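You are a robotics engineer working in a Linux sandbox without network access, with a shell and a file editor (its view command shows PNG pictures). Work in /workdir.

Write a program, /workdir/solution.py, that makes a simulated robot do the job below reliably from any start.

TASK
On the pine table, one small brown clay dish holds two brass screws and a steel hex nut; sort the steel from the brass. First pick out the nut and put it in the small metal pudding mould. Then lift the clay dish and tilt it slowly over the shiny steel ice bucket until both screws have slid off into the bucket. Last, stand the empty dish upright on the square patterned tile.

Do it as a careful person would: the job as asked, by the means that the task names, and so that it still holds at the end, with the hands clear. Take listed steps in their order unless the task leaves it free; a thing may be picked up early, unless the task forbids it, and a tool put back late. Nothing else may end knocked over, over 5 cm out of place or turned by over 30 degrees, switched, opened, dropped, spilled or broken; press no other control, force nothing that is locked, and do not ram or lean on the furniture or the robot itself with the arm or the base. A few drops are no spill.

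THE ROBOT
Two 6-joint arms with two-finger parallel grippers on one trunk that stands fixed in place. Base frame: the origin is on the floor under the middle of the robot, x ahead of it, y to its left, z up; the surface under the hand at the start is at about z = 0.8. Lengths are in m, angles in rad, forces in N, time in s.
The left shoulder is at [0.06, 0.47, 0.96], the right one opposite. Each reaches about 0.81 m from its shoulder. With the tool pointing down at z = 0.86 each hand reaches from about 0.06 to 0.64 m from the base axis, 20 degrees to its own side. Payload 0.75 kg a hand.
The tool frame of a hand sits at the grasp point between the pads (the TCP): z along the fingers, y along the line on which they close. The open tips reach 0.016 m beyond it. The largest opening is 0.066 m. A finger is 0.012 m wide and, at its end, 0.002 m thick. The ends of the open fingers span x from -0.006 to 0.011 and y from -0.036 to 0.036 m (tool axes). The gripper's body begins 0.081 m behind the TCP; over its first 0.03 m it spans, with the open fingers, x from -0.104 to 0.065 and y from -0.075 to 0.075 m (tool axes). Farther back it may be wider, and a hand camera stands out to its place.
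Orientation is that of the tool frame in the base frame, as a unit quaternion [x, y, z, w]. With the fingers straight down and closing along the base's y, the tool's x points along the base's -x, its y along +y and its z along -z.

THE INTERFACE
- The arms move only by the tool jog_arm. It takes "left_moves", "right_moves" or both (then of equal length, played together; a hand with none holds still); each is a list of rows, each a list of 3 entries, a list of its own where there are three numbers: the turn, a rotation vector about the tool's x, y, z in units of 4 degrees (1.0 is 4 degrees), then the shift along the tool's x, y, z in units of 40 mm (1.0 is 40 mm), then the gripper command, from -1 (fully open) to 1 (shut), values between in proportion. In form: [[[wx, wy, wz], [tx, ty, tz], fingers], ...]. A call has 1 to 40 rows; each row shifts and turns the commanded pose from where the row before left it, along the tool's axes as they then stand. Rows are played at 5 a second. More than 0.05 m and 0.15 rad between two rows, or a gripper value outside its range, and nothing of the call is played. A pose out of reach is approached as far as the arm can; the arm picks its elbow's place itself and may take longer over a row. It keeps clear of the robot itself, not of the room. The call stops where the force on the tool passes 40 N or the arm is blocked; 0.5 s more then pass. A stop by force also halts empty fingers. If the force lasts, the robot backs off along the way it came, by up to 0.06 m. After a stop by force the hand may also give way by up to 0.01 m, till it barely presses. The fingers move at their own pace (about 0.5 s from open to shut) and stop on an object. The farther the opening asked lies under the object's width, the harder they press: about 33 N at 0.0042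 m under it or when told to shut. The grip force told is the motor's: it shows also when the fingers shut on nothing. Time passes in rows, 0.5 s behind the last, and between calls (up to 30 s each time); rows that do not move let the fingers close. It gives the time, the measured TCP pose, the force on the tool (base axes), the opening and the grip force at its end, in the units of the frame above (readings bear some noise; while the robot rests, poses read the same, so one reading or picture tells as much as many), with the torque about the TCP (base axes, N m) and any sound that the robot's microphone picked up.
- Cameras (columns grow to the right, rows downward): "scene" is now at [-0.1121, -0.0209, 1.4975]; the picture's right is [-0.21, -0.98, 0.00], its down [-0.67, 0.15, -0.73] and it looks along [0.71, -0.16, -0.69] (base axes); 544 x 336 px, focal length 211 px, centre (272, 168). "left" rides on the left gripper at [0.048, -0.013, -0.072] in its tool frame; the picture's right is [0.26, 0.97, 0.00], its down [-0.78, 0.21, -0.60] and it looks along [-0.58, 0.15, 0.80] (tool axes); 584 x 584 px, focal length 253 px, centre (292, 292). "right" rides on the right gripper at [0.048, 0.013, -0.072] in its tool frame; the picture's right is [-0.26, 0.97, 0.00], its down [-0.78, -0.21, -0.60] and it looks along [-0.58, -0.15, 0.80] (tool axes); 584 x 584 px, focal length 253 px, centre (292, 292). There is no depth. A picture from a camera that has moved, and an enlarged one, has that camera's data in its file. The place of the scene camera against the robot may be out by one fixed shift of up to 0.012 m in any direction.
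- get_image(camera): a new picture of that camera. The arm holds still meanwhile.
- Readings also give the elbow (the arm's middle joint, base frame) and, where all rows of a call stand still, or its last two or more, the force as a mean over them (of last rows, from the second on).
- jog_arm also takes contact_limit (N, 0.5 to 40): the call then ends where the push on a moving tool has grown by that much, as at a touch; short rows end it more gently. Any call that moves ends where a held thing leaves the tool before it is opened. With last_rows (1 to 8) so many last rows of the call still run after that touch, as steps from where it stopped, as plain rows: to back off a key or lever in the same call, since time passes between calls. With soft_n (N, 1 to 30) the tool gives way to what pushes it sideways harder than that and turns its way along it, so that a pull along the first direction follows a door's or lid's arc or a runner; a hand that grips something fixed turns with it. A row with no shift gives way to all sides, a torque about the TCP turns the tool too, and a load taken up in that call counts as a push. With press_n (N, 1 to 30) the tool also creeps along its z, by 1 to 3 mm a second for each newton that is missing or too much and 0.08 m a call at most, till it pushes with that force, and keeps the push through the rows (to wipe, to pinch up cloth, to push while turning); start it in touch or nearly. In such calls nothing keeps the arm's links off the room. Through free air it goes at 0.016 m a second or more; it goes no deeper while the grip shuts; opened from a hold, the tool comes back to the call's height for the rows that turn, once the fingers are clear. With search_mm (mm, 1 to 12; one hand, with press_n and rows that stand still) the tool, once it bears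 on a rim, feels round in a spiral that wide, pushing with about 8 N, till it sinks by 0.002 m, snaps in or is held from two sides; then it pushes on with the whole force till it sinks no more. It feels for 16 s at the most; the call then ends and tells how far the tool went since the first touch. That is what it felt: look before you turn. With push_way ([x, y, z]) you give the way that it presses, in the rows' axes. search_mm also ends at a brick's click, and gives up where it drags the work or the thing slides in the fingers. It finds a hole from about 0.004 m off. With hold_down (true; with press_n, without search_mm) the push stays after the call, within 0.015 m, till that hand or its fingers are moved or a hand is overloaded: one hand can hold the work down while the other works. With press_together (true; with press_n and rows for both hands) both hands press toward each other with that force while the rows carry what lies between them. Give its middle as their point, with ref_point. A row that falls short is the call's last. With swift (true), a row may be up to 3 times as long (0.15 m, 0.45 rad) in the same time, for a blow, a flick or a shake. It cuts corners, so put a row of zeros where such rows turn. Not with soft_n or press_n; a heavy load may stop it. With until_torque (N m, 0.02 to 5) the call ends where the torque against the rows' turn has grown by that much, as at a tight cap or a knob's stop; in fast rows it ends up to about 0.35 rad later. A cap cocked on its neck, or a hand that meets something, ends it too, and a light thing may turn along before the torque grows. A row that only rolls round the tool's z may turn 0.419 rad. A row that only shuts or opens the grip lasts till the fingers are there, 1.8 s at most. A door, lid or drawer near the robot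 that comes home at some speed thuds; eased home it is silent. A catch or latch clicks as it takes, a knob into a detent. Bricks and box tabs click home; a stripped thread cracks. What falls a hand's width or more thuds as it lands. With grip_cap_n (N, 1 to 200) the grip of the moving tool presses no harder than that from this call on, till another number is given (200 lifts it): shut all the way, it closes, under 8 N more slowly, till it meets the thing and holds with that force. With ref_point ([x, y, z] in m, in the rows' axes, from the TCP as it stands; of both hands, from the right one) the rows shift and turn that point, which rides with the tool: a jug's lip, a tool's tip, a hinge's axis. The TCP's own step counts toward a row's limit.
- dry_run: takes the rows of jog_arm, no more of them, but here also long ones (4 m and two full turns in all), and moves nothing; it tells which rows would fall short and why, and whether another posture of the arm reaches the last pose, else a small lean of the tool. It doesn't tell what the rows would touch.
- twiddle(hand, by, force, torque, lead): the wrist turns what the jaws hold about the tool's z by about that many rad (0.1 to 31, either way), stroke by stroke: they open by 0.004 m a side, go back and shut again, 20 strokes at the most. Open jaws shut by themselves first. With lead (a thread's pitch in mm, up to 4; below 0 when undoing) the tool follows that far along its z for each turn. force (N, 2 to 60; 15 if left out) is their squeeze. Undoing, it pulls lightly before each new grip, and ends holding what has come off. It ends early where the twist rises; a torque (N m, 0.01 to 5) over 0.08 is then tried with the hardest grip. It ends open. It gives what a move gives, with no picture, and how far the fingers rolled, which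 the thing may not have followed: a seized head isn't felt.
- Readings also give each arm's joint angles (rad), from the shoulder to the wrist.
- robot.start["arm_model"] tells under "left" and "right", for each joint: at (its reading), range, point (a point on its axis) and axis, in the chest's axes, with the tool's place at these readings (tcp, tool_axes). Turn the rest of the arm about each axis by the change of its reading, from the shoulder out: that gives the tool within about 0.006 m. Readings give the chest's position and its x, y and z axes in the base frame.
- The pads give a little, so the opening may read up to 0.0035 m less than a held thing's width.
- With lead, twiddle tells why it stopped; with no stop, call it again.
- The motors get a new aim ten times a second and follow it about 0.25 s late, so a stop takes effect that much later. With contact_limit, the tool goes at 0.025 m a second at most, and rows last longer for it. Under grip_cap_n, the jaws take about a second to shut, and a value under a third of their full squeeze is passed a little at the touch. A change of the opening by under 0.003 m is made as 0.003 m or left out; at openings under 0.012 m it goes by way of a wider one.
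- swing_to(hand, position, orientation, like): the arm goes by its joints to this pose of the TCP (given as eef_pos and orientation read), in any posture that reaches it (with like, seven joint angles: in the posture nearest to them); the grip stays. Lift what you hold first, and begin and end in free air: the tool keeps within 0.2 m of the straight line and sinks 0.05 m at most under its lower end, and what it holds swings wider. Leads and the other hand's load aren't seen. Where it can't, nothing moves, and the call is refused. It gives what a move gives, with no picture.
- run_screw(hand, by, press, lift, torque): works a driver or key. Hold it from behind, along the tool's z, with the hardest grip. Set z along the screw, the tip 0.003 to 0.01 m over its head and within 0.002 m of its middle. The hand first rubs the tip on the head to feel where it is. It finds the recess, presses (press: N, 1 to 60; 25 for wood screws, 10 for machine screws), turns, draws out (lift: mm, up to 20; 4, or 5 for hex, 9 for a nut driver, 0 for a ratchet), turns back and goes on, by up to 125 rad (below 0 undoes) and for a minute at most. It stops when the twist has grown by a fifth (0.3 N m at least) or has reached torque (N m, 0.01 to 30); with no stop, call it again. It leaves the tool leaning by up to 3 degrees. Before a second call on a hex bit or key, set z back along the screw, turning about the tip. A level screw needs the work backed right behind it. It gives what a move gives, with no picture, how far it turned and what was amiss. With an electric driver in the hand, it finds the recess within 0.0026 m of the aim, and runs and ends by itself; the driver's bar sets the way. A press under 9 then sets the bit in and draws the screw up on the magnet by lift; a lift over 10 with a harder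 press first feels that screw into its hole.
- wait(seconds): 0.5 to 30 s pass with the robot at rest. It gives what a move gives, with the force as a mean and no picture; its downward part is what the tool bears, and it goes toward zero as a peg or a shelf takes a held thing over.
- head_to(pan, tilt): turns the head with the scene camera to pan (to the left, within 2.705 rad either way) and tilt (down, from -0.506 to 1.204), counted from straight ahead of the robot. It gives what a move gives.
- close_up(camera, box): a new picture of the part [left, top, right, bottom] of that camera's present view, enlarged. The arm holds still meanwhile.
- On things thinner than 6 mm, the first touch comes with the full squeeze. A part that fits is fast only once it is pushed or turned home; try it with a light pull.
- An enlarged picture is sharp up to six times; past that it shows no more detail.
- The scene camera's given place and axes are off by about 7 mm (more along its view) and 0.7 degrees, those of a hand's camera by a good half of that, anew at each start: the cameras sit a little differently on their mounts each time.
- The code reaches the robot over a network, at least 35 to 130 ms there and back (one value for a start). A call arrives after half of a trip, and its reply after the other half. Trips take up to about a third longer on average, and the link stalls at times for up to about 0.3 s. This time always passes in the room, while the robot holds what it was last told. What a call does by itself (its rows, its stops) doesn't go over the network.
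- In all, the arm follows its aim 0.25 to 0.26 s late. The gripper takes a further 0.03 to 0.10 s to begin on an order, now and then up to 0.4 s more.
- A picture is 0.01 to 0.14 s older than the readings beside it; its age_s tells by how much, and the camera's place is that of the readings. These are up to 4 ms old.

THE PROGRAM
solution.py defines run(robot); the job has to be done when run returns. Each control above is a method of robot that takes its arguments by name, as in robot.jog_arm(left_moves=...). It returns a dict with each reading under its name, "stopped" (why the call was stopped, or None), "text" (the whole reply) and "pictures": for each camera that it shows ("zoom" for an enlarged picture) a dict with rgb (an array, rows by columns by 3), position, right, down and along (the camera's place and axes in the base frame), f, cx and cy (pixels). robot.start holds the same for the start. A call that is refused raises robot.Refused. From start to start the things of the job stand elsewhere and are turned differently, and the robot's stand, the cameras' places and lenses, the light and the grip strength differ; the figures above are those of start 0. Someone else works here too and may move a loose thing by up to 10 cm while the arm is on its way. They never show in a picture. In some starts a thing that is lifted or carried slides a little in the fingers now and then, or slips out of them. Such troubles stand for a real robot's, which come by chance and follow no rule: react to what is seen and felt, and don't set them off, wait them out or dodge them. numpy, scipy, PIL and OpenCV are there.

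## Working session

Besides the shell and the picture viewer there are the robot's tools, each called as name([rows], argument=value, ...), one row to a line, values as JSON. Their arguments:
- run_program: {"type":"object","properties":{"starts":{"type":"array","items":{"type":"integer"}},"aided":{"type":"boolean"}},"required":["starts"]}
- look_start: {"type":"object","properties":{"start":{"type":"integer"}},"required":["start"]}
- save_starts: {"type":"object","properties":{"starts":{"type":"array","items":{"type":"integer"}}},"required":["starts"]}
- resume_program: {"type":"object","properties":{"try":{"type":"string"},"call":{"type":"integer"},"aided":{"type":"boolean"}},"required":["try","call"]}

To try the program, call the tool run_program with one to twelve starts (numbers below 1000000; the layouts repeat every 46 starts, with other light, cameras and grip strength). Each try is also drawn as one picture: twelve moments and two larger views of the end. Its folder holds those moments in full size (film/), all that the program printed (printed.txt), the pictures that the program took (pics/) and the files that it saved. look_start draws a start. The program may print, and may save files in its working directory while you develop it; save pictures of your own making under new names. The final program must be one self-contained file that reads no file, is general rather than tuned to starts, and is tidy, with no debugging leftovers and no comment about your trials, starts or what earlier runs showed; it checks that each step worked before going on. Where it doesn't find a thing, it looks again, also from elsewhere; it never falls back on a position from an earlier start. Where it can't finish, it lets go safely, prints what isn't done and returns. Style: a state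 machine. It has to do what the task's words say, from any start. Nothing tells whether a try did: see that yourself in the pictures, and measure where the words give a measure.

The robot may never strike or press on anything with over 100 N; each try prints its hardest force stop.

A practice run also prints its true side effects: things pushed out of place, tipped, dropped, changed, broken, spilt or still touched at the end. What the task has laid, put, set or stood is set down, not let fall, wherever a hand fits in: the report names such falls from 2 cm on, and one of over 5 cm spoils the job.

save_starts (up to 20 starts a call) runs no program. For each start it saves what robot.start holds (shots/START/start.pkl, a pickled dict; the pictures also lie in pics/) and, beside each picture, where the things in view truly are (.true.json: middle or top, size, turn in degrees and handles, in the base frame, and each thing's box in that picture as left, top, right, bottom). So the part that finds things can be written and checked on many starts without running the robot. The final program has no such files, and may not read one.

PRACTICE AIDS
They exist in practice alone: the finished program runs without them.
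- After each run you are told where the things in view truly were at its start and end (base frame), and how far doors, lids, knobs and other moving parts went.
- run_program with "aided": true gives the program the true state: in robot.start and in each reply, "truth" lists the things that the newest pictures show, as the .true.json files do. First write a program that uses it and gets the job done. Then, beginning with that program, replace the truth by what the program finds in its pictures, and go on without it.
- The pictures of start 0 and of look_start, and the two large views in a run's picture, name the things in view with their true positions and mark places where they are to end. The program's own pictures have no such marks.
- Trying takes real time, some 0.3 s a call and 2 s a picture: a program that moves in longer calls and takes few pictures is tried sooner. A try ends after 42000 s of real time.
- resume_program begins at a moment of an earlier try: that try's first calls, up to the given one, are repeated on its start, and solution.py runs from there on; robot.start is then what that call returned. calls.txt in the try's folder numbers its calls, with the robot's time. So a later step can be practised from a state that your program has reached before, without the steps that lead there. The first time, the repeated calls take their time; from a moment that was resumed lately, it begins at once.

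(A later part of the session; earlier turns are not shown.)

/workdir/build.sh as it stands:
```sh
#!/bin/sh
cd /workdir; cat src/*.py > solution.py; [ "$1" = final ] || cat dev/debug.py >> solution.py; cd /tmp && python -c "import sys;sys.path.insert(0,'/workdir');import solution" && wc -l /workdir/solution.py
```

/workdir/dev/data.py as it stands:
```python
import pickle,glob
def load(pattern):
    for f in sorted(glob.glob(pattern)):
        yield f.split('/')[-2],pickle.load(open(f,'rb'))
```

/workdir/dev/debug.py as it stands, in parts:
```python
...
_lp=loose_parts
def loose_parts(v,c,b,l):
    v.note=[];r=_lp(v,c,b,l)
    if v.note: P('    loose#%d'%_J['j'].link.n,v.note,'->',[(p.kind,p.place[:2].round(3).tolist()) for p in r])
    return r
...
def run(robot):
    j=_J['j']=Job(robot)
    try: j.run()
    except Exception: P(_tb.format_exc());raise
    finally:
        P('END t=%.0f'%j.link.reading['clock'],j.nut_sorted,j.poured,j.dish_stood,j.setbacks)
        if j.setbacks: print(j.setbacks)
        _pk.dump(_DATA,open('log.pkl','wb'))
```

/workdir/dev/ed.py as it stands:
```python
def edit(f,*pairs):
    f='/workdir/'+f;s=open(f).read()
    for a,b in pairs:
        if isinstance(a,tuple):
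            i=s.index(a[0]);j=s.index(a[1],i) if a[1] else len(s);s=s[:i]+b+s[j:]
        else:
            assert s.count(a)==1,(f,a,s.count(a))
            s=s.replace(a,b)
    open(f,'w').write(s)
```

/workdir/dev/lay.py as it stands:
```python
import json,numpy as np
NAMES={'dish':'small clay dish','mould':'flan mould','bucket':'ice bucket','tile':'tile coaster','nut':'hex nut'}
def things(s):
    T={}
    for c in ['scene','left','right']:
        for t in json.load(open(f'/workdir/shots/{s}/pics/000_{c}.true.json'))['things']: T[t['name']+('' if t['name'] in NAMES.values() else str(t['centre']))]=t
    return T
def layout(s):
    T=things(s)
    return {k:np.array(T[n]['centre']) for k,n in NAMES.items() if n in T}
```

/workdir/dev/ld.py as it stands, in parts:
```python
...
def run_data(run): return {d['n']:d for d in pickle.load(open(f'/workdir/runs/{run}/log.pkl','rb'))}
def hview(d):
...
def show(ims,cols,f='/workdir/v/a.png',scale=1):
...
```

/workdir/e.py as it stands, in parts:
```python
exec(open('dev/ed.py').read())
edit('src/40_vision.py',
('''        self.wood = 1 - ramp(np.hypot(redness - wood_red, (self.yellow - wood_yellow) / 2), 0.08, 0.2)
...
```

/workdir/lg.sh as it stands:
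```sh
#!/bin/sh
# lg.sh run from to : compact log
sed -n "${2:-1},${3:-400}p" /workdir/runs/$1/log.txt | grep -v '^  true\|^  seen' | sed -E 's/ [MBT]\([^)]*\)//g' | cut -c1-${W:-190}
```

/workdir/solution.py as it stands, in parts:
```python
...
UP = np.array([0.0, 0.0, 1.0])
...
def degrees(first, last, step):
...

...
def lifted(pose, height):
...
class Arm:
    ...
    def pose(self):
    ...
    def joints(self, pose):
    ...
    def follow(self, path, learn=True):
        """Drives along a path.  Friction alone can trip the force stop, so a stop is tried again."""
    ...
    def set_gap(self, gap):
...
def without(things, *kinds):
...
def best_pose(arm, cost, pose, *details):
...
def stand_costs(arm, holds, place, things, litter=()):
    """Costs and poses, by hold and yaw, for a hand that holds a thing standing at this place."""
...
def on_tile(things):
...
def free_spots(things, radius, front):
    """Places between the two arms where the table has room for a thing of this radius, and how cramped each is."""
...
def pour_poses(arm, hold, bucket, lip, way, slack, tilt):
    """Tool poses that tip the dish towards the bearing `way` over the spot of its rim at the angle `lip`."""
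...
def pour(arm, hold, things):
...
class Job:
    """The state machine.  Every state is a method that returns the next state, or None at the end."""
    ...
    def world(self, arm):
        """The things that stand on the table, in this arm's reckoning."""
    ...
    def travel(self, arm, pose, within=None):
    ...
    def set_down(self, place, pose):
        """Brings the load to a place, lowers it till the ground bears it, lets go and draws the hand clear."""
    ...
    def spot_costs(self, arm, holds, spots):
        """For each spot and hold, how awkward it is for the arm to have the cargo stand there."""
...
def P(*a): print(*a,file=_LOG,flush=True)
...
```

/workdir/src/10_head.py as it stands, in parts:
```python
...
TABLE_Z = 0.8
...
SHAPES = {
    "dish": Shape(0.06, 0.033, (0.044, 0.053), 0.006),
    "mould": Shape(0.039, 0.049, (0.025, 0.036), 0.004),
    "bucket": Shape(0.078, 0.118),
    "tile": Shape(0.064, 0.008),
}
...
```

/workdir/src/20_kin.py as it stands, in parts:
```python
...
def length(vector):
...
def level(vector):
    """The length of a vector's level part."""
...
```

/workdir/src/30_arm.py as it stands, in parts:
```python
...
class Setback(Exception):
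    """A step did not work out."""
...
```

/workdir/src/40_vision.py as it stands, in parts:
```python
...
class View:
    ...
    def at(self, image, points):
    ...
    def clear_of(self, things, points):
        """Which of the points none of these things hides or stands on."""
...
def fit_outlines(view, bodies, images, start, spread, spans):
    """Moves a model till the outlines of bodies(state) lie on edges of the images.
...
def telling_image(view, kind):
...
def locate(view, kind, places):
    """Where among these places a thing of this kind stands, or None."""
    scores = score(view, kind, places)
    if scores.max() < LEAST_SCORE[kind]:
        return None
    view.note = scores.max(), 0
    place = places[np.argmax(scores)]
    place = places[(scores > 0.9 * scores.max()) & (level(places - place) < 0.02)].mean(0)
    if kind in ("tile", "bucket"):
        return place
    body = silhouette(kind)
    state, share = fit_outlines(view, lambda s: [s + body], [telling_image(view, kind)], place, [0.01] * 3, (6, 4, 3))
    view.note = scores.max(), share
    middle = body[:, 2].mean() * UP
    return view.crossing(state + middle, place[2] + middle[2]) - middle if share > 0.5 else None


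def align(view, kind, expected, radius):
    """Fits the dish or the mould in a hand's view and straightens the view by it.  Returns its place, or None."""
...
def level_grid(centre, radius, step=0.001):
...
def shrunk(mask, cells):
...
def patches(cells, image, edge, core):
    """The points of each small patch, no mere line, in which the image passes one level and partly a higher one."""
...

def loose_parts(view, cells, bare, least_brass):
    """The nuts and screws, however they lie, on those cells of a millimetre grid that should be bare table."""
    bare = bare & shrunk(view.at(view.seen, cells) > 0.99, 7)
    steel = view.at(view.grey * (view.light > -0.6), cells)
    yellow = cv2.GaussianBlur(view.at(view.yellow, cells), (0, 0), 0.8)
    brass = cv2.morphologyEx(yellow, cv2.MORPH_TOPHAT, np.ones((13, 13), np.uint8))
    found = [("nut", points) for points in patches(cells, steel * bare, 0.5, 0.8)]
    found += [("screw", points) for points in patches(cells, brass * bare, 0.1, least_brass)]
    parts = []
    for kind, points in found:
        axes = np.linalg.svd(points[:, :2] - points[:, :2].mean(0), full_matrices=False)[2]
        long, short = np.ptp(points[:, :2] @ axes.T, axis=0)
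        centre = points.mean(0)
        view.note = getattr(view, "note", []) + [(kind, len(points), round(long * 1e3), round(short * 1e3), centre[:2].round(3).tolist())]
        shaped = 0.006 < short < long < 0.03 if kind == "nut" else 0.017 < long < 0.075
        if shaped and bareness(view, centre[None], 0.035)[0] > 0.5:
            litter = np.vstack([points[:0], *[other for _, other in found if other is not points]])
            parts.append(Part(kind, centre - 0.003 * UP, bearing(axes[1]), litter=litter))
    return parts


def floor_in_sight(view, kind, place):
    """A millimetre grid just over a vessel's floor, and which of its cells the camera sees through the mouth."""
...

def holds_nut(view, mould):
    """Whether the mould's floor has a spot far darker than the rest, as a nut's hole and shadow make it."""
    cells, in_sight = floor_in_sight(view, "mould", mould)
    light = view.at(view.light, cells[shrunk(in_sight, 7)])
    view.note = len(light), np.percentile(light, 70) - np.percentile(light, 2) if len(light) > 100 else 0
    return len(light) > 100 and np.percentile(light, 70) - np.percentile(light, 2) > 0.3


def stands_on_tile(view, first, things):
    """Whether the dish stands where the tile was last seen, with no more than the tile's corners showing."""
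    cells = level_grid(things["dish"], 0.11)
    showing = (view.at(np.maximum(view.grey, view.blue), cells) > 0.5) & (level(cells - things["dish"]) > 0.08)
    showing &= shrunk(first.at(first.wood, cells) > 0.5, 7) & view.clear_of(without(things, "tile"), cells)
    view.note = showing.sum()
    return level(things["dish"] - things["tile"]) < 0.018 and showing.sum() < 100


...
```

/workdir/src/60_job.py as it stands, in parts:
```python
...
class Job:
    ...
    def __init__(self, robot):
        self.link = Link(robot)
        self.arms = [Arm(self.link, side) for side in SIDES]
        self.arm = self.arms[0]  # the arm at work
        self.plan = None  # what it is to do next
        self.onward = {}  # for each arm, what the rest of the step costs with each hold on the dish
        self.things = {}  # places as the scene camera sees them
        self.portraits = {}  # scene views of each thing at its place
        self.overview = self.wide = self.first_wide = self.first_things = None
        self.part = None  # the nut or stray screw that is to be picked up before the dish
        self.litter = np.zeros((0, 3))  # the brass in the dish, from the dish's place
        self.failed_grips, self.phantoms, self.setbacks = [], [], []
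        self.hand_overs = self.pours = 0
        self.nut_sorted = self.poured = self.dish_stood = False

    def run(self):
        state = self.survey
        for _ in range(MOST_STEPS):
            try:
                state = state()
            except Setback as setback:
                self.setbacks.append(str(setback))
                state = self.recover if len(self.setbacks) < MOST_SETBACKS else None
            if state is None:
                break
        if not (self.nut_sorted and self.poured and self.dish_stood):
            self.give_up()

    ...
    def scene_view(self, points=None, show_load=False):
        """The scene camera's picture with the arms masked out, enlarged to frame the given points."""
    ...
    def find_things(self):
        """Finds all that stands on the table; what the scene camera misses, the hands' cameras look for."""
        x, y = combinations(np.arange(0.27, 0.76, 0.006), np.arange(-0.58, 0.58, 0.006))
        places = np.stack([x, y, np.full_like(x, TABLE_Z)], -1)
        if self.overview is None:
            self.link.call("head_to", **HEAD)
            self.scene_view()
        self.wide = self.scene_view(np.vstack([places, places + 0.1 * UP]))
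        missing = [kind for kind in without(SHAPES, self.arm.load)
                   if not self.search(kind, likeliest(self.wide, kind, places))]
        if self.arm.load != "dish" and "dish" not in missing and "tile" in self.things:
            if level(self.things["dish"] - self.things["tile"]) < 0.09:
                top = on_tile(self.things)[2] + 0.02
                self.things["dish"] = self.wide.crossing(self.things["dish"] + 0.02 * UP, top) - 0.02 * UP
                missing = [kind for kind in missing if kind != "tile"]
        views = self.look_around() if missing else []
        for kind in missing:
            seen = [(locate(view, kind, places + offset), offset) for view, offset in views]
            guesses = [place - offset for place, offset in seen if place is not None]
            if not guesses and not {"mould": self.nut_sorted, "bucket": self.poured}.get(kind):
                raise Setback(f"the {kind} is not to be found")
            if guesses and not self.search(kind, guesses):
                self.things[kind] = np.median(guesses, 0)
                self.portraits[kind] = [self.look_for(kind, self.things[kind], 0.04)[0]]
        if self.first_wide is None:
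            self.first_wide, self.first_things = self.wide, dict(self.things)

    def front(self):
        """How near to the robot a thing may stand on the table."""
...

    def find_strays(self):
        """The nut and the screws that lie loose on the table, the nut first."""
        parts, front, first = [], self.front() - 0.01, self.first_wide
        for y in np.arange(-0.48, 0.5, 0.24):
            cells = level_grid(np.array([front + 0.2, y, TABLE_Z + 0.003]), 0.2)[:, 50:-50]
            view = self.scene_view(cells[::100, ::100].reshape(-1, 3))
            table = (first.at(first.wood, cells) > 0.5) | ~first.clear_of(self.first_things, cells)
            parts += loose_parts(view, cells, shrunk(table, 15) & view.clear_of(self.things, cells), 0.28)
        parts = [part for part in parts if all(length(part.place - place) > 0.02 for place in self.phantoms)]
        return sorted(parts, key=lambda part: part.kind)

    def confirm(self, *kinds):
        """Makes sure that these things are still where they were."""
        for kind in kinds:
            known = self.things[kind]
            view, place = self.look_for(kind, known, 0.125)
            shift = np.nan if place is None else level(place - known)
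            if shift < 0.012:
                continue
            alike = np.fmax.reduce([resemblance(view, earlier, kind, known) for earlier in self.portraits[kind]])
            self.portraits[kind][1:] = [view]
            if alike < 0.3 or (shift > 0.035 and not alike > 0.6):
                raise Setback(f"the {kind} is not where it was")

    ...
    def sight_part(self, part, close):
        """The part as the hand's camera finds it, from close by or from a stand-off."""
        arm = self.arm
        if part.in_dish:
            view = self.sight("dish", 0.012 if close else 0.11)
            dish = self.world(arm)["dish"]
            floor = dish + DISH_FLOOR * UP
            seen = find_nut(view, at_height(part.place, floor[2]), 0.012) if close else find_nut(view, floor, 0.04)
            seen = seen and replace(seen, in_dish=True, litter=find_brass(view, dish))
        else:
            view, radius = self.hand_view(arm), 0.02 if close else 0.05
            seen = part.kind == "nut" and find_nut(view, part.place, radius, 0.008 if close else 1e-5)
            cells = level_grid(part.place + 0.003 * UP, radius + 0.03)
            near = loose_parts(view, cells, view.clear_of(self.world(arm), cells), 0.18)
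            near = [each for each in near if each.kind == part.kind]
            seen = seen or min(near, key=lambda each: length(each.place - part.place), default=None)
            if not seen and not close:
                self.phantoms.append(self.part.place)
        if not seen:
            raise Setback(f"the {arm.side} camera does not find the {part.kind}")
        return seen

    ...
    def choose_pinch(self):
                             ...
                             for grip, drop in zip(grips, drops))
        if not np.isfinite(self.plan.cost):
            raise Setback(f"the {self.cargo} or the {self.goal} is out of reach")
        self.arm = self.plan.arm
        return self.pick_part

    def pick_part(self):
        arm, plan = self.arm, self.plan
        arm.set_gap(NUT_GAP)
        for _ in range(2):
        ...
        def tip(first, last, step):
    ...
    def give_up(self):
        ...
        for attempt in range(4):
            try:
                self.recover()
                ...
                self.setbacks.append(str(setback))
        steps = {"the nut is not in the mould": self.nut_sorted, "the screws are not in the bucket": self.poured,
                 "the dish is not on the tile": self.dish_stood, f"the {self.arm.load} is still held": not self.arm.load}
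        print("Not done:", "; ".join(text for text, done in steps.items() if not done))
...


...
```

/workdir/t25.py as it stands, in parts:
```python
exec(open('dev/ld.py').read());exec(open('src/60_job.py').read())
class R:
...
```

View /workdir/v/a.png

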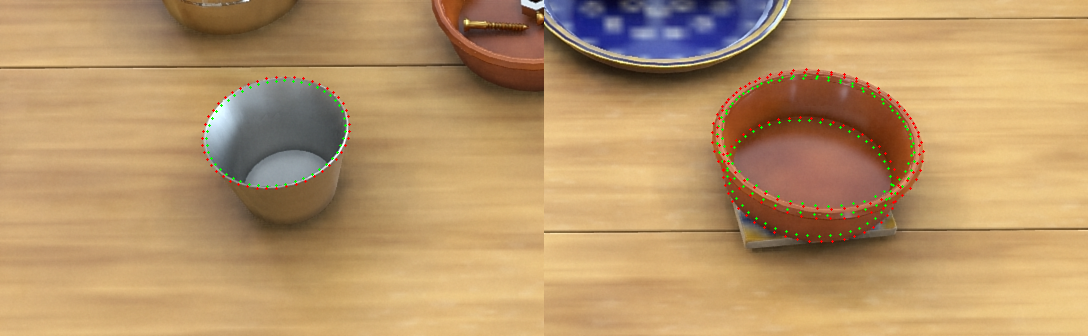

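```bash
cd /workdir && python - <<'E'
exec(open('dev/ed.py').read())
edit('src/40_vision.py',
('''    state, share = fit_outlines(view, lambda s: [s + body], [telling_image(view, kind)], place, [0.01] * 3, (6, 4, 3))
''','''    fits = [fit_outlines(view, lambda s: [s + body], [telling_image(view, kind)], start, [0.02] * 3, (10, 6, 4, 3))
            for start in place + np.outer([0, -0.04, 0.04], view.eye - place)]
    state, share = max(fits, key=lambda each: each[1])
'''),
(('def loose_parts(','    found = [("nut"'),'''def metal(view, cells):
    """How much each cell of a millimetre grid looks like steel, and like a thin piece of brass."""
    yellow = cv2.GaussianBlur(view.at(view.yellow, cells), (0, 0), 0.8)
    return np.array([view.at(view.grey * (view.light > -0.6), cells),
                     cv2.morphologyEx(yellow, cv2.MORPH_TOPHAT, np.ones((13, 13), np.uint8))])


def loose_parts(view, cells, bare, least_brass, before=0.0):
    """The nuts and screws, however they lie, on those cells that should be bare, less what was there before."""
    steel, brass = (metal(view, cells) - before) * (bare & shrunk(view.at(view.seen, cells) > 0.99, 7))
'''),
('patches(cells, steel * bare, 0.5, 0.8)','patches(cells, steel, 0.5, 0.8)'),
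('patches(cells, brass * bare, 0.1, least_brass)','patches(cells, brass, 0.1, least_brass)'))
edit('src/60_job.py',
(('    def find_strays(','    def confirm('),'''    def strip_view(self, cells):
        return self.scene_view(cells[::100, ::100].reshape(-1, 3))

    def portray_table(self):
        """Keeps close views of the table, strip by strip, so that a part that drops on it can be told later."""
        self.first_wide, self.first_things = self.wide, dict(self.things)
        for y in np.arange(-0.48, 0.5, 0.24):
            cells = level_grid(np.array([self.front() + 0.19, y, TABLE_Z + 0.003]), 0.2)[:, 50:-50]
            view = self.strip_view(cells)
            self.strips.append((cells, metal(view, cells), view.clear_of(self.things, cells)))

    def find_strays(self):
        """The nut and the screws that lie loose on the table, the nut first."""
        parts = []
        for cells, before, known in self.strips:
            view, vacated = self.strip_view(cells), np.zeros_like(known)
            for kind, place in self.first_things.items():
                if level(self.things[kind] - place) > 0.01:
                    vacated |= level(cells - place) < SHAPES[kind].reach + 0.04
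            bare = (known | vacated) & view.clear_of(self.things, cells)
            parts += loose_parts(view, cells, bare, 0.25, before * ~vacated)
        parts = [part for part in parts if all(length(part.place - place) > 0.02 for place in self.passed_over)]
        return sorted(parts, key=lambda part: part.kind)

'''),
('''        if self.first_wide is None:
            self.first_wide, self.first_things = self.wide, dict(self.things)
''','''        if not self.strips:
            self.portray_table()
'''),
('self.failed_grips, self.phantoms, self.setbacks = [], [], []','self.strips, self.failed_grips, self.passed_over, self.setbacks = [], [], [], []'),
('self.phantoms.append(self.part.place)','self.passed_over.append(self.part.place)'),
('self.nut_sorted = self.poured = self.dish_stood = False','self.nut_sorted = self.poured = self.dish_stood = self.screw_lost = False'),
('if not (self.nut_sorted and self.poured and self.dish_stood):','if self.screw_lost or not (self.nut_sorted and self.poured and self.dish_stood):'),
('''        if not np.isfinite(self.plan.cost):
            raise Setback(f"the {self.cargo} or the {self.goal} is out of reach")
        self.arm = self.plan.arm
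        return self.pick_part
''','''        if not np.isfinite(self.plan.cost):
            if self.cargo == "screw":
                self.passed_over.append(self.part.place)
                self.screw_lost = True
            raise Setback(f"the {self.cargo} or the {self.goal} is out of reach")
        self.arm = self.plan.arm
        return self.pick_part
'''),
('''"the screws are not in the bucket": self.poured,
                 "the dish''','''
                 "the screws are not both in the bucket": self.poured and not self.screw_lost,
                 "the dish'''))
edit('dev/debug.py',('def loose_parts(v,c,b,l):\n    v.note=[];r=_lp(v,c,b,l)','def loose_parts(v,c,b,l,*a):\n    v.note=[];r=_lp(v,c,b,l,*a)'),
("if j.setbacks: print(j.setbacks)","if j.setbacks and j.dish_stood: print(j.setbacks)"))
E
./build.sh; cat dev/spill.py; grep -n "does not find the nut" -B8 runs/019_start18/log.txt | cut -c1-200
```

```text
1725 /workdir/solution.py

def spill(j):
    j.survey();j.nut_sorted=True;j.choose_dish_grip();j.pick_dish();arm=j.arm
    spots,c=free_spots(without(j.things,'dish'),0.09,0.36);c=c+np.abs(spots[:,1]-0.15*np.sign(SHOULDER[arm.side][1]))*10
    fake=spots[np.argmin(c)]-0.075*UP;plan=pour(arm,arm.hold,{'bucket':fake+0.03*UP});P('spill at',fake,plan.cost)
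    j.travel(arm,plan.pose)
    for a,b,s in ((0,120,5),(120,0,-8)): arm.follow(arm.joints(pour_poses(arm,arm.hold,fake+0.03*UP,*plan.details,degrees(a,b,s)))[0])
    spot=j.things['dish'];ch=best_pose(arm,*stand_costs(arm,arm.hold,spot+arm.offset,j.world(arm)));j.set_down(spot,ch.pose)
    j.step_aside(arm);j.nut_sorted=False;return fake
def run(robot):
    j=_J['j']=Job(robot)
    try:
        fake=spill(j);_J['s']='spill'
        j.find_things()
        _J['s']='tiles'
        for y in (-0.4,-0.13,0.13,0.4): j.scene_view(np.array([[x,y+d,0.8] for x in (0.28,0.7) for d in (-0.15,0.15)]))
        j.scene_view(at_height(fake,0.8)+ring(0.12,0))
        _J['s']='hand'
        for z in (1.05,0.95):
            j.travel(j.arm,(at_height(fake,z)-[0.03,0,0],pitched(0.0,0.0)));j.hand_view(j.arm)
        P(_tr(j.link.last))
    finally: _pk.dump(_DATA,open('log.pkl','wb'))
71-  plan pick_part left cost 2.6 tilt 15 stretch 0.536
72-PICK_PART #102 t=127 left
73-  gap#103 0.027 -> 0.0269 0.0 tip [0.3   0.473 1.15 ]
74-  look#108 tile None
75-    resemblance tile nan 0
76-    resemblance tile nan 0
77-    find_nut None [0.19]
78-    loose#109 [('nut', 125, 26, 6, [0.647, 0.56]), ('nut', 86, 20, 5, [0.654, 0.664]), ('screw', 146, 31, 8, [0.623, 0.639]), ('screw', 184, 25, 10, [0.642, 0.571]), ('screw', 86, 22, 3, [0.657, 0.
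79:  !! SETBACK in pick_part : the left camera does not find the nut
--
100-  sight#141 mould off [10.5  5.4  1.9] lean [-1.9  1.8] [1. 1. 1. 1.]
101-    holds_nut True 1825 0.66
102-SURVEY #142 t=178 left
103-  seen {'dish': [0.368, -0.107], 'mould': [0.341, 0.124], 'bucket': [0.544, 0.199], 'tile': [0.365, -0.109]} 
104-  true N(0.354,0.139,0.808 t0) M(0.354,0.134,0.824 t0) D(0.379,-0.098,0.825 t0) B(0.560,0.211,0.859 t0) T(0.378,-0.099,0.804 t0)
105-    find_nut None [0.02]
106-    loose#155 [('nut', 101, 17, 12, [0.609, 0.582])] -> [('nut', [0.609, 0.582])]
107-    stands_on_tile True 0 [2.6 1.2 8. ]
108:END t=178 True True True ['the left camera does not find the nut']
```

```bash
cd /workdir && cat > dev/faults.py <<'E'

# ---- injected faults (development only)
_F={'done':set()}
def _once(k):
    if k not in FAULT or k in _F['done']: return False
    _F['done'].add(k);P('  ** FAULT',k);return True
_ps=Job.pour_screws
def pour_screws(j):
    arm=j.arm
    if _once('miss'):
        spots,c=free_spots(without(j.things,'dish'),0.085,j.front());w=without(j.world(arm),'dish')
        best=None
        for i in np.argsort(c+level(spots-j.things['bucket'])*5)[:12]:
            fake=spots[i]+arm.offset-0.06*UP;plan=pour(arm,arm.hold,{**w,'bucket':fake})
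            if np.isfinite(plan.cost): best=plan;break
        P('   fake',fake,plan.cost);j.travel(arm,plan.pose)
        for a,b,s in ((0,120,4),(120,0,-8)): arm.follow(arm.joints(pour_poses(arm,arm.hold,fake,*plan.details,degrees(a,b,s)))[0])
        j.pours+=1;j.poured=True;j.hand_overs=0;return j.choose_way
    for k,t in (('drop0',0),('drop40',40),('drop70',70)):
        if _once(k):
            j.travel(arm,j.plan.pose,0.005)
            if t: arm.follow(arm.joints(pour_poses(arm,arm.hold,j.world(arm)['bucket'],*j.plan.details,degrees(0,t,2.5)))[0])
            arm.set_gap(0.02);arm.set_gap(0)
    if _once('quit'):
        j.travel(arm,j.plan.pose,0.005);j.setbacks+=['x']*20;raise Setback('quit')
    return _ps(j)
Job.pour_screws=pour_screws
_pp=Job.put_part
def put_part(j):
    arm=j.arm
    if _once('nutdrop'):
        spots,c=free_spots(j.things,0.04,j.front());s=spots[np.argmin(c+level(spots-j.things['mould'])*8+j.spot_costs(arm,arm.hold,spots))]
        j.travel(arm,lifted(best_pose(arm,*stand_costs(arm,arm.hold,s+arm.offset,j.world(arm))).pose,0.07));arm.set_gap(0.03);arm.set_gap(0)
    if _once('nutin'):
        j.travel(arm,lifted(j.plan.pose,0.05),0.003);arm.set_gap(0.03);arm.set_gap(0)
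    if _once('quitnut'):
        j.setbacks+=['x']*20;raise Setback('quit')
    return _pp(j)
Job.put_part=put_part
_sd=Job.stand_dish
def stand_dish(j):
    if _once('offtile'):
        d=np.array([0.016,0.018,0]);j.set_down(on_tile(j.things)+d,(j.plan.pose[0]+d,j.plan.pose[1]));return j.survey
    return _sd(j)
Job.stand_dish=stand_dish
_fn=find_nut
def find_nut(v,*a):
    if v.tip is None and _once('blind'): return None
    return _fn(v,*a)
_se=Job.search
def search(j,kind,g):
    if kind=='mould' and _once('nomould'): return False
    return _se(j,kind,g)
Job.search=search
E
cat > fb.sh <<'E'
#!/bin/sh
cd /workdir; ./build.sh >/dev/null; echo "FAULT='$*'.split()" >> solution.py; cat dev/faults.py >> solution.py; cd /tmp && python -c "import sys;sys.path.insert(0,'/workdir');import solution"
E
chmod +x fb.sh; ./fb.sh miss nutdrop
```

```text
(no output)
```

run_program(starts=[9,24,26,31], aided=true)

```text
start 9: the program ran to its end; ended at 457 s after 380 calls; force stops 1, the hardest at 40 N; side effects: none; picture: runs/020_start9/film.png
truly, at the start (base frame, m): hex nut middle [0.531, 0.016, 0.81], turned 93.0 degrees; flan mould middle [0.4, 0.151, 0.824], turned -81.0 degrees; small clay dish middle [0.52, 0.016, 0.817], turned 90.0 degrees; ice bucket middle [0.559, 0.204, 0.859], turned 82.0 degrees; brass screw middle [0.512, 0.039, 0.81], turned 89.0 degrees; brass screw middle [0.519, -0.004, 0.81], turned 96.0 degrees; tile coaster middle [0.524, -0.172, 0.804], turned 7.0 degrees
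truly, at the end (base frame, m): hex nut middle [0.403, 0.147, 0.808], turned 84.0 degrees; flan mould middle [0.4, 0.151, 0.824], turned -81.0 degrees; small clay dish middle [0.527, -0.179, 0.825], turned 42.0 degrees; ice bucket middle [0.565, 0.202, 0.859], turned 81.0 degrees; tile coaster middle [0.524, -0.172, 0.804], turned 7.0 degrees
['the nut slipped from the fingers']

start 24: the program ran to its end; ended at 353 s after 328 calls; force stops 4, the hardest at 40 N; side effects: brass screw on the floor; flan mould was pushed out of place; ice bucket was pushed out of place; kernel dish is still touched; ice bucket is still touched; picture: runs/020_start24/film.png
truly, at the start (base frame, m): hex nut middle [0.458, -0.04, 0.81], turned 93.0 degrees; flan mould middle [0.339, 0.096, 0.824], turned -118.0 degrees; small clay dish middle [0.447, -0.04, 0.817], turned 90.0 degrees; ice bucket middle [0.487, 0.13, 0.859], turned 90.0 degrees; brass screw middle [0.439, -0.017, 0.81], turned 89.0 degrees; brass screw middle [0.446, -0.06, 0.81], turned 96.0 degrees; tile coaster middle [0.382, -0.199, 0.804], turned -64.0 degrees
truly, at the end (base frame, m): hex nut middle [0.492, -0.161, 0.804], turned -99.0 degrees; flan mould middle [0.32, 0.159, 0.024], turned -59.0 degrees; small clay dish middle [0.497, 0.033, 0.86], turned 97.0 degrees; ice bucket middle [0.437, 0.14, 0.859], turned 92.0 degrees; tile coaster middle [0.382, -0.199, 0.804], turned -64.0 degrees; green olive dish middle [0.642, 0.07, 0.818], turned -90.0 degrees; mince ball middle [0.632, -0.118, 0.83], turned -79.0 degrees; blue side plate middle [0.632, -0.15, 0.809], turned -90.0 degrees; mince ball middle [0.632, -0.182, 0.83], turned -102.0 degrees; almond in its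 shell middle [0.597, 0.279, 0.813], turned -5.0 degrees; almond dish middle [0.642, 0.28, 0.817], turned -90.0 degrees
Not done: the screws are not both in the bucket; the dish is not on the tile; the dish is still held
Setbacks: the nut slipped from the fingers; the bucket is not where it was; the bucket is not where it was; the bucket is not to be found; the bucket is not to be found; the bucket is not to be found; the bucket is not to be found; the bucket is not to be found; the bucket is not to be found; the bucket is not to be found; the bucket is not to be found; the bucket is not to be found; the bucket is not to be found; the bucket is not to be found; the bucket is not to be found; the mould is not where it was; the left arm is blocked; the bucket is not where it was

start 26: the program ran to its end; ended at 390 s after 337 calls; force stops 0; side effects: none; picture: runs/020_start26/film.png
truly, at the start (base frame, m): hex nut middle [0.581, 0.15, 0.81], turned 93.0 degrees; flan mould middle [0.39, 0.261, 0.824], turned 55.0 degrees; small clay dish middle [0.57, 0.15, 0.817], turned 90.0 degrees; ice bucket middle [0.611, 0.305, 0.859], turned 84.0 degrees; brass screw middle [0.562, 0.173, 0.81], turned 89.0 degrees; brass screw middle [0.569, 0.13, 0.81], turned 96.0 degrees; tile coaster middle [0.578, -0.027, 0.804], turned 52.0 degrees
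truly, at the end (base frame, m): hex nut middle [0.402, 0.264, 0.808], turned -161.0 degrees; flan mould middle [0.39, 0.261, 0.824], turned 55.0 degrees; small clay dish middle [0.581, -0.032, 0.825], turned 70.0 degrees; ice bucket middle [0.611, 0.305, 0.859], turned 84.0 degrees; brass screw middle [0.603, 0.297, 0.808], turned 116.0 degrees; brass screw middle [0.595, 0.28, 0.809], turned 145.0 degrees; tile coaster middle [0.578, -0.027, 0.804], turned 52.0 degrees
truly, parts that move: almond cracker lever turns from 0 (shut) to 80 (open) degrees: -0 at the start, -0 to -0 on the way, -0 at the end
['the nut slipped from the fingers']

start 31: the program ran to its end; ended at 308 s after 253 calls; force stops 0; side effects: none; picture: runs/020_start31/film.png
truly, at the start (base frame, m): hex nut middle [0.531, 0.056, 0.81], turned 93.0 degrees; flan mould middle [0.394, 0.25, 0.824], turned -81.0 degrees; small clay dish middle [0.52, 0.056, 0.817], turned 90.0 degrees; ice bucket middle [0.56, 0.226, 0.859], turned 90.0 degrees; brass screw middle [0.512, 0.079, 0.81], turned 89.0 degrees; tile coaster middle [0.445, -0.144, 0.804], turned -120.0 degrees
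truly, at the end (base frame, m): flan mould middle [0.394, 0.25, 0.824], turned -81.0 degrees; small clay dish middle [0.449, -0.143, 0.825], turned 28.0 degrees; ice bucket middle [0.56, 0.226, 0.859], turned 90.0 degrees; tile coaster middle [0.445, -0.144, 0.804], turned -120.0 degrees
['the nut slipped from the fingers', 'the dish slipped from the fingers', 'the dish slipped from the fingers']
```

```bash
cd /workdir && W=220 ./lg.sh 020_start24 1 900 | grep -v 'sight#\|glide#' | sed -n 12,82p; grep 'seen\|true' runs/020_start24/log.txt | head -8 | cut -c1-220
```

```text
  ** FAULT nutdrop
  gap#36 0.030 -> 0.0304 0.1 tip [ 0.539 -0.172  0.866]
  !! SETBACK in set_gap : the nut slipped from the fingers
RECOVER #37 t=41 right
  gap#38 0.020 -> 0.0200 0.1 tip [ 0.539 -0.172  0.866]
SURVEY #40 t=47 right
    find_nut None [0.01]
    loose#49 [('nut', 286, 20, 20, [0.483, -0.165])] -> []
SEEK_NUT #52 t=51 right
    find_nut None [0.01]
  look#65 bucket None
    resemblance bucket nan 1427
    holds_nut True 1825 0.51
SURVEY #71 t=80 left
    find_nut None [0.01]
    loose#79 [('nut', 287, 20, 20, [0.483, -0.165])] -> []
CHOOSE_DISH_GRIP #82 t=80 left
  plan pick_dish left cost 0.9 tilt 17 stretch 0.545
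PICK_DISH #82 t=80 left
  gap#83 0.026 -> 0.0260 0.2 tip [0.299 0.471 1.151]
  look#87 bucket None
    resemblance bucket 0.88 11744
    resemblance bucket nan 1409
  gap#96 0.000 -> 0.0042 31.3 tip [ 0.395 -0.032  0.815]
CHOOSE_WAY #97 t=104 left
  hold#98 poured False [49.  -0.  12.5] up in tool [-0.17  0.24 -0.96] gap 0.0042 N(0.492,-0.161,0.804 t0) D(0.445,-0.025,0.845 t1) S(0.433,-0.004,0.838 t1) S(0.463,-0.036,0.838 t1)
  plan pour_screws left cost 0.5 tilt 17 stretch 0.552
  ** FAULT miss
   fake [ 0.605 -0.099  0.744] inf
CHOOSE_WAY #101 t=117 left
    find_brass 100
  hold#102 poured False [50.2 -0.  15.3] up in tool [-0.15  0.24 -0.96] gap 0.0042 N(0.492,-0.161,0.804 t0) D(0.499,0.005,0.967 t62) S(0.490,0.001,0.936 t149) S(0.489,0.022,0.933 t62)
  plan pour_screws left cost 0.5 tilt 16 stretch 0.530
POUR_SCREWS #102 t=117 left
     103 ['heard: thud, thud, thud']
  look#108 bucket [-45. -21.]
    resemblance bucket 0.02 6954
    resemblance bucket 0.08 5093
  !! SETBACK in pour_screws : the bucket is not where it was
RECOVER #108 t=130 left
SURVEY #109 t=131 left
CHOOSE_WAY #122 t=143 left
  hold#123 poured False [50.6 -0.  15. ] up in tool [-0.15  0.24 -0.96] gap 0.0042 N(0.492,-0.161,0.804 t0) D(0.315,0.034,0.930 t84)
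  plan pour_screws left cost 0.1 tilt 16 stretch 0.433
POUR_SCREWS #123 t=143 left
  look#130 bucket None
    resemblance bucket nan 309
  look#132 bucket None
    resemblance bucket nan 0
    resemblance bucket 0.20 9536
  !! SETBACK in pour_screws : the bucket is not where it was
RECOVER #133 t=158 left
SURVEY #134 t=159 left
  !! SETBACK in find_things : the bucket is not to be found
RECOVER #148 t=171 left
SURVEY #149 t=172 left
  !! SETBACK in find_things : the bucket is not to be found
RECOVER #163 t=184 left
SURVEY #164 t=186 left
  !! SETBACK in find_things : the bucket is not to be found
RECOVER #178 t=198 left
SURVEY #179 t=199 left
  !! SETBACK in find_things : the bucket is not to be found
RECOVER #193 t=211 left
SURVEY #194 t=213 left
  !! SETBACK in find_things : the bucket is not to be found
RECOVER #208 t=224 left
SURVEY #209 t=226 left
  !! SETBACK in find_things : the bucket is not to be found
RECOVER #223 t=238 left
SURVEY #224 t=240 left
  seen {'dish': [0.435, -0.043], 'mould': [0.327, 0.092], 'bucket': [0.473, 0.127], 'tile': [0.369, -0.202]} 
  true M(0.339,0.096,0.824 t0) D(0.447,-0.040,0.817 t0) B(0.487,0.130,0.859 t0) S(0.446,-0.060,0.810 t0) T(0.382,-0.199,0.804 t0)
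  seen {'dish': [0.434, -0.041], 'mould': [0.327, 0.092], 'bucket': [0.473, 0.127], 'tile': [0.369, -0.202]} 
  true N(0.492,-0.161,0.804 t0) M(0.339,0.096,0.824 t0) D(0.446,-0.037,0.817 t0) B(0.487,0.130,0.859 t0) S(0.438,-0.014,0.810 t0) S(0.445,-0.058,0.810 t0) T(0.382,-0.199,0.804 t0)
  seen {'dish': [0.434, -0.041], 'mould': [0.327, 0.092], 'bucket': [0.473, 0.127], 'tile': [0.369, -0.202]} 
  true N(0.492,-0.161,0.804 t0) M(0.339,0.096,0.824 t0) D(0.446,-0.037,0.817 t0) B(0.487,0.130,0.859 t0) S(0.438,-0.014,0.810 t0) S(0.445,-0.058,0.810 t0) T(0.382,-0.199,0.804 t0)
  seen {'dish': [0.434, -0.041], 'mould': [0.327, 0.092], 'bucket': [0.278, 0.474], 'tile': [0.369, -0.201]} 
  true N(0.492,-0.161,0.804 t0) M(0.320,0.159,0.024 t0) D(0.315,0.034,0.930 t84) B(0.435,0.108,0.859 t0) S(0.304,0.035,0.804 t180) S(0.253,0.144,0.003 t90) T(0.382,-0.199,0.804 t0)
```

View /workdir/runs/020_start24/film.png

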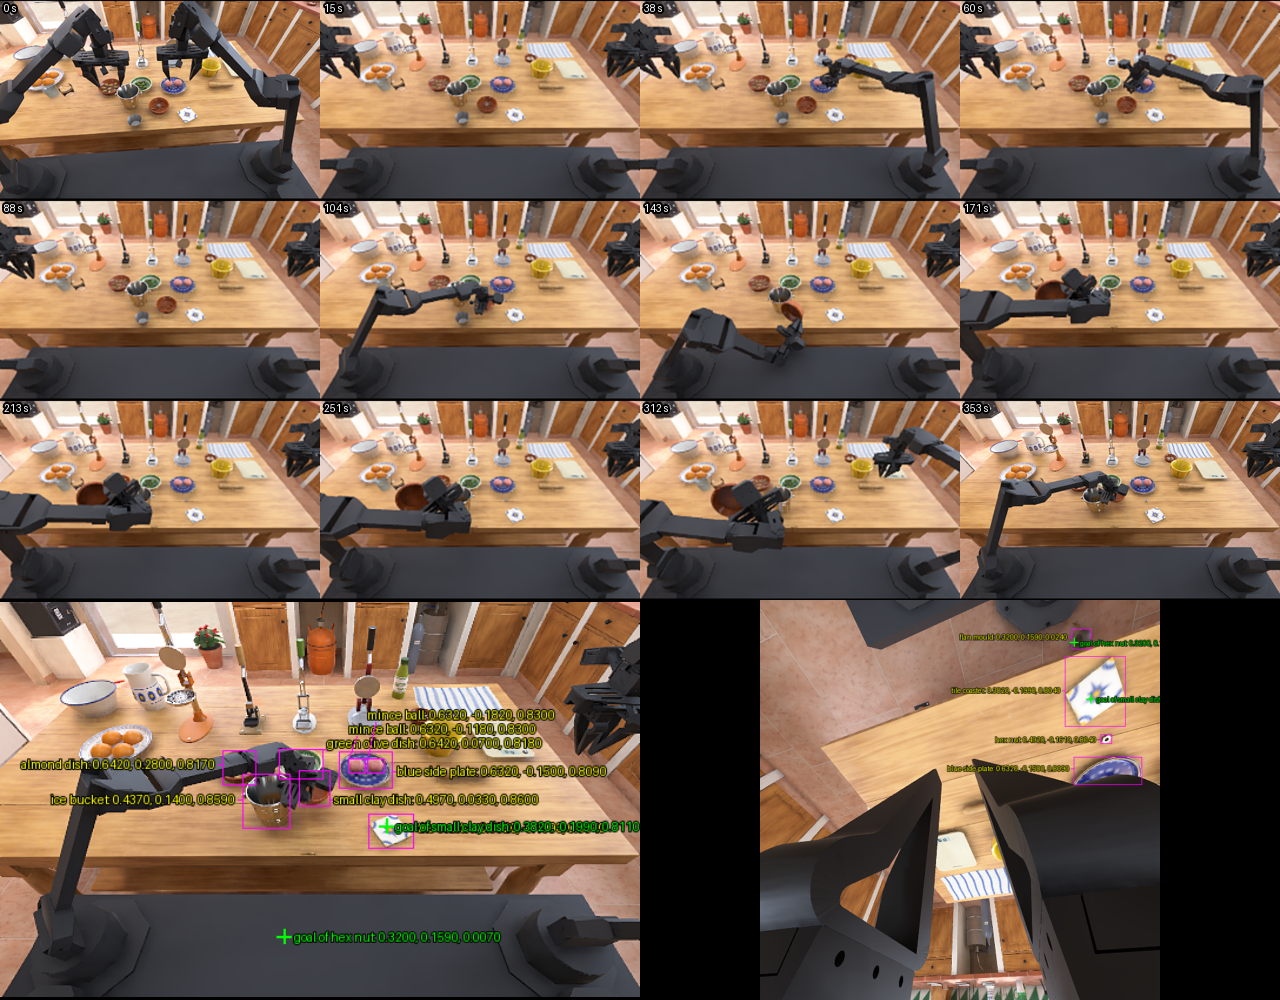

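```bash
cd /workdir && cat > t35.py <<'E'
exec(open('dev/ld.py').read())
import re,glob
out=[]
for f in sorted(glob.glob('runs/01[5-9]_*/log.txt')+glob.glob('runs/02*/log.txt')):
    run=f.split('/')[1];D=None
    for m in re.finditer(r'sight#(\d+) mould',open(f).read()):
        D=D or run_data(run);d=D[int(m[1])];a=d['arms'][d['cam']]
        if a['offset'] is None: continue
        v=hview(d);e=d['things']['mould']+a['offset']
        if v.tip[2]>0.91 or v.tip[2]<0.86 : continue
        p=align(v,'mould',e,0.03)
        if p is None or abs(p[2]-0.8)>0.02: continue
        n=[t for t in d['r'].get('truth',[]) if t['name']=='hex nut'];has=a['load'] is None and not(n and n[0]['centre'][2]<0.806) and d['state']!='seek_nut'
        cells,ins=floor_in_sight(v,'mould',p)
        top=level_grid(p+0.012*UP,0.036,0.0005)
        out.append(dict(run=run,n=int(m[1]),has=has,view=v,p=p,load=a['load'],state=d['state']))
pickle.dump(out,open('v/moulds.pkl','wb'))
print(len(out),sum(o['has'] for o in out))
ims=[]
for o in [o for o in out if o['has']][::2][:20]+[o for o in out if not o['has'] and o['state']=='seek_nut']+[o for o in out if o['load']][::3][:18]:
    v=o['view'];top=level_grid(o['p']+0.012*UP,0.03,0.0005);ims.append(np.exp(v.at(v.light,top))*0.6*(0.5+0.5*v.at(v.seen,top)))
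show(ims,10)
E
python t35.py
```

```text
73 32
```

View /workdir/v/a.png

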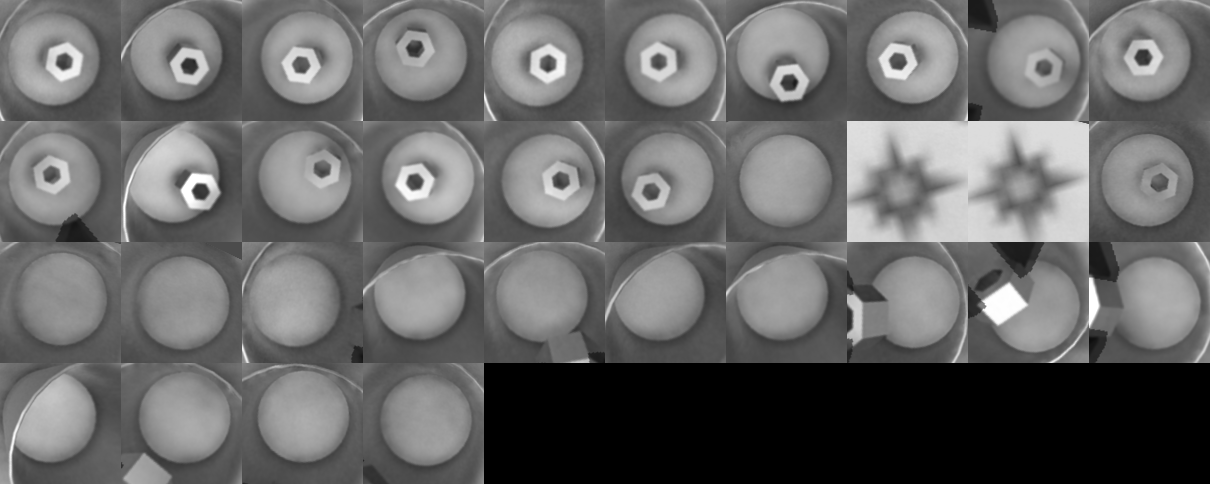

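```bash
cd /workdir && python - <<'E'
exec(open('dev/ed.py').read())
edit('src/40_vision.py',
(('def holds_nut(','def stands_on_tile('),'''def holds_nut(view, mould):
    """Whether the mould's floor has a small spot that is darker than all round it, as a nut's hole is."""
    cells, in_sight = floor_in_sight(view, "mould", mould)
    pits = cv2.morphologyEx(view.at(view.light, cells), cv2.MORPH_BLACKHAT, np.ones((13, 13), np.uint8))
    view.note = in_sight.sum(), np.sort((pits * shrunk(in_sight, 3) * (level(cells - mould) < 0.02)).ravel())[-20]
    return ((pits > 0.2) & shrunk(in_sight, 3) & (level(cells - mould) < 0.02)).sum() >= 20


'''),
('long, short = np.ptp(points[:, :2] @ axes.T, axis=0)','short, long = np.sort(np.ptp(points[:, :2] @ axes.T, axis=0))'),
('0.006 < short < long < 0.03 if','0.006 < short and long < 0.03 if'))
E
python - <<'E'
exec(open('/workdir/dev/ld.py').read())
O=pickle.load(open('/workdir/v/moulds.pkl','rb'))
for has in (1,0):
    print([(round(float((holds_nut(o['view'],o['p']),o['view'].note[1])[1]),2),)[0] for o in O if o['has']==has])
E
```

```text
[1.12, 0.98, 1.45, 1.39, 0.9, 1.25, 1.1, 0.86, 0.98, 1.39, 0.91, 1.29, 1.29, 1.4, 1.02, 0.98, 0.7, 0.94, 1.25, 1.31, 0.78, 0.5, 1.39, 0.97, 0.71, 1.12, 1.15, 0.96, 0.91, 1.13, 0.83, 0.78]
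[0.04, 0.04, 0.06, 0.04, 0.02, 0.06, 0.03, 0.07, 0.04, 0.06, 0.05, 0.05, 0.05, 0.04, 0.03, 0.74, 0.48, 0.15, 0.02, 0.26, 0.42, 0.06, 0.37, 0.77, 0.66, 0.03, 0.17, 0.55, 0.56, 0.02, 0.09, 0.17, 0.6, 0.05, 0.03, 0.05, 0.05, 0.05, 0.03, 0.04, 0.02]
```

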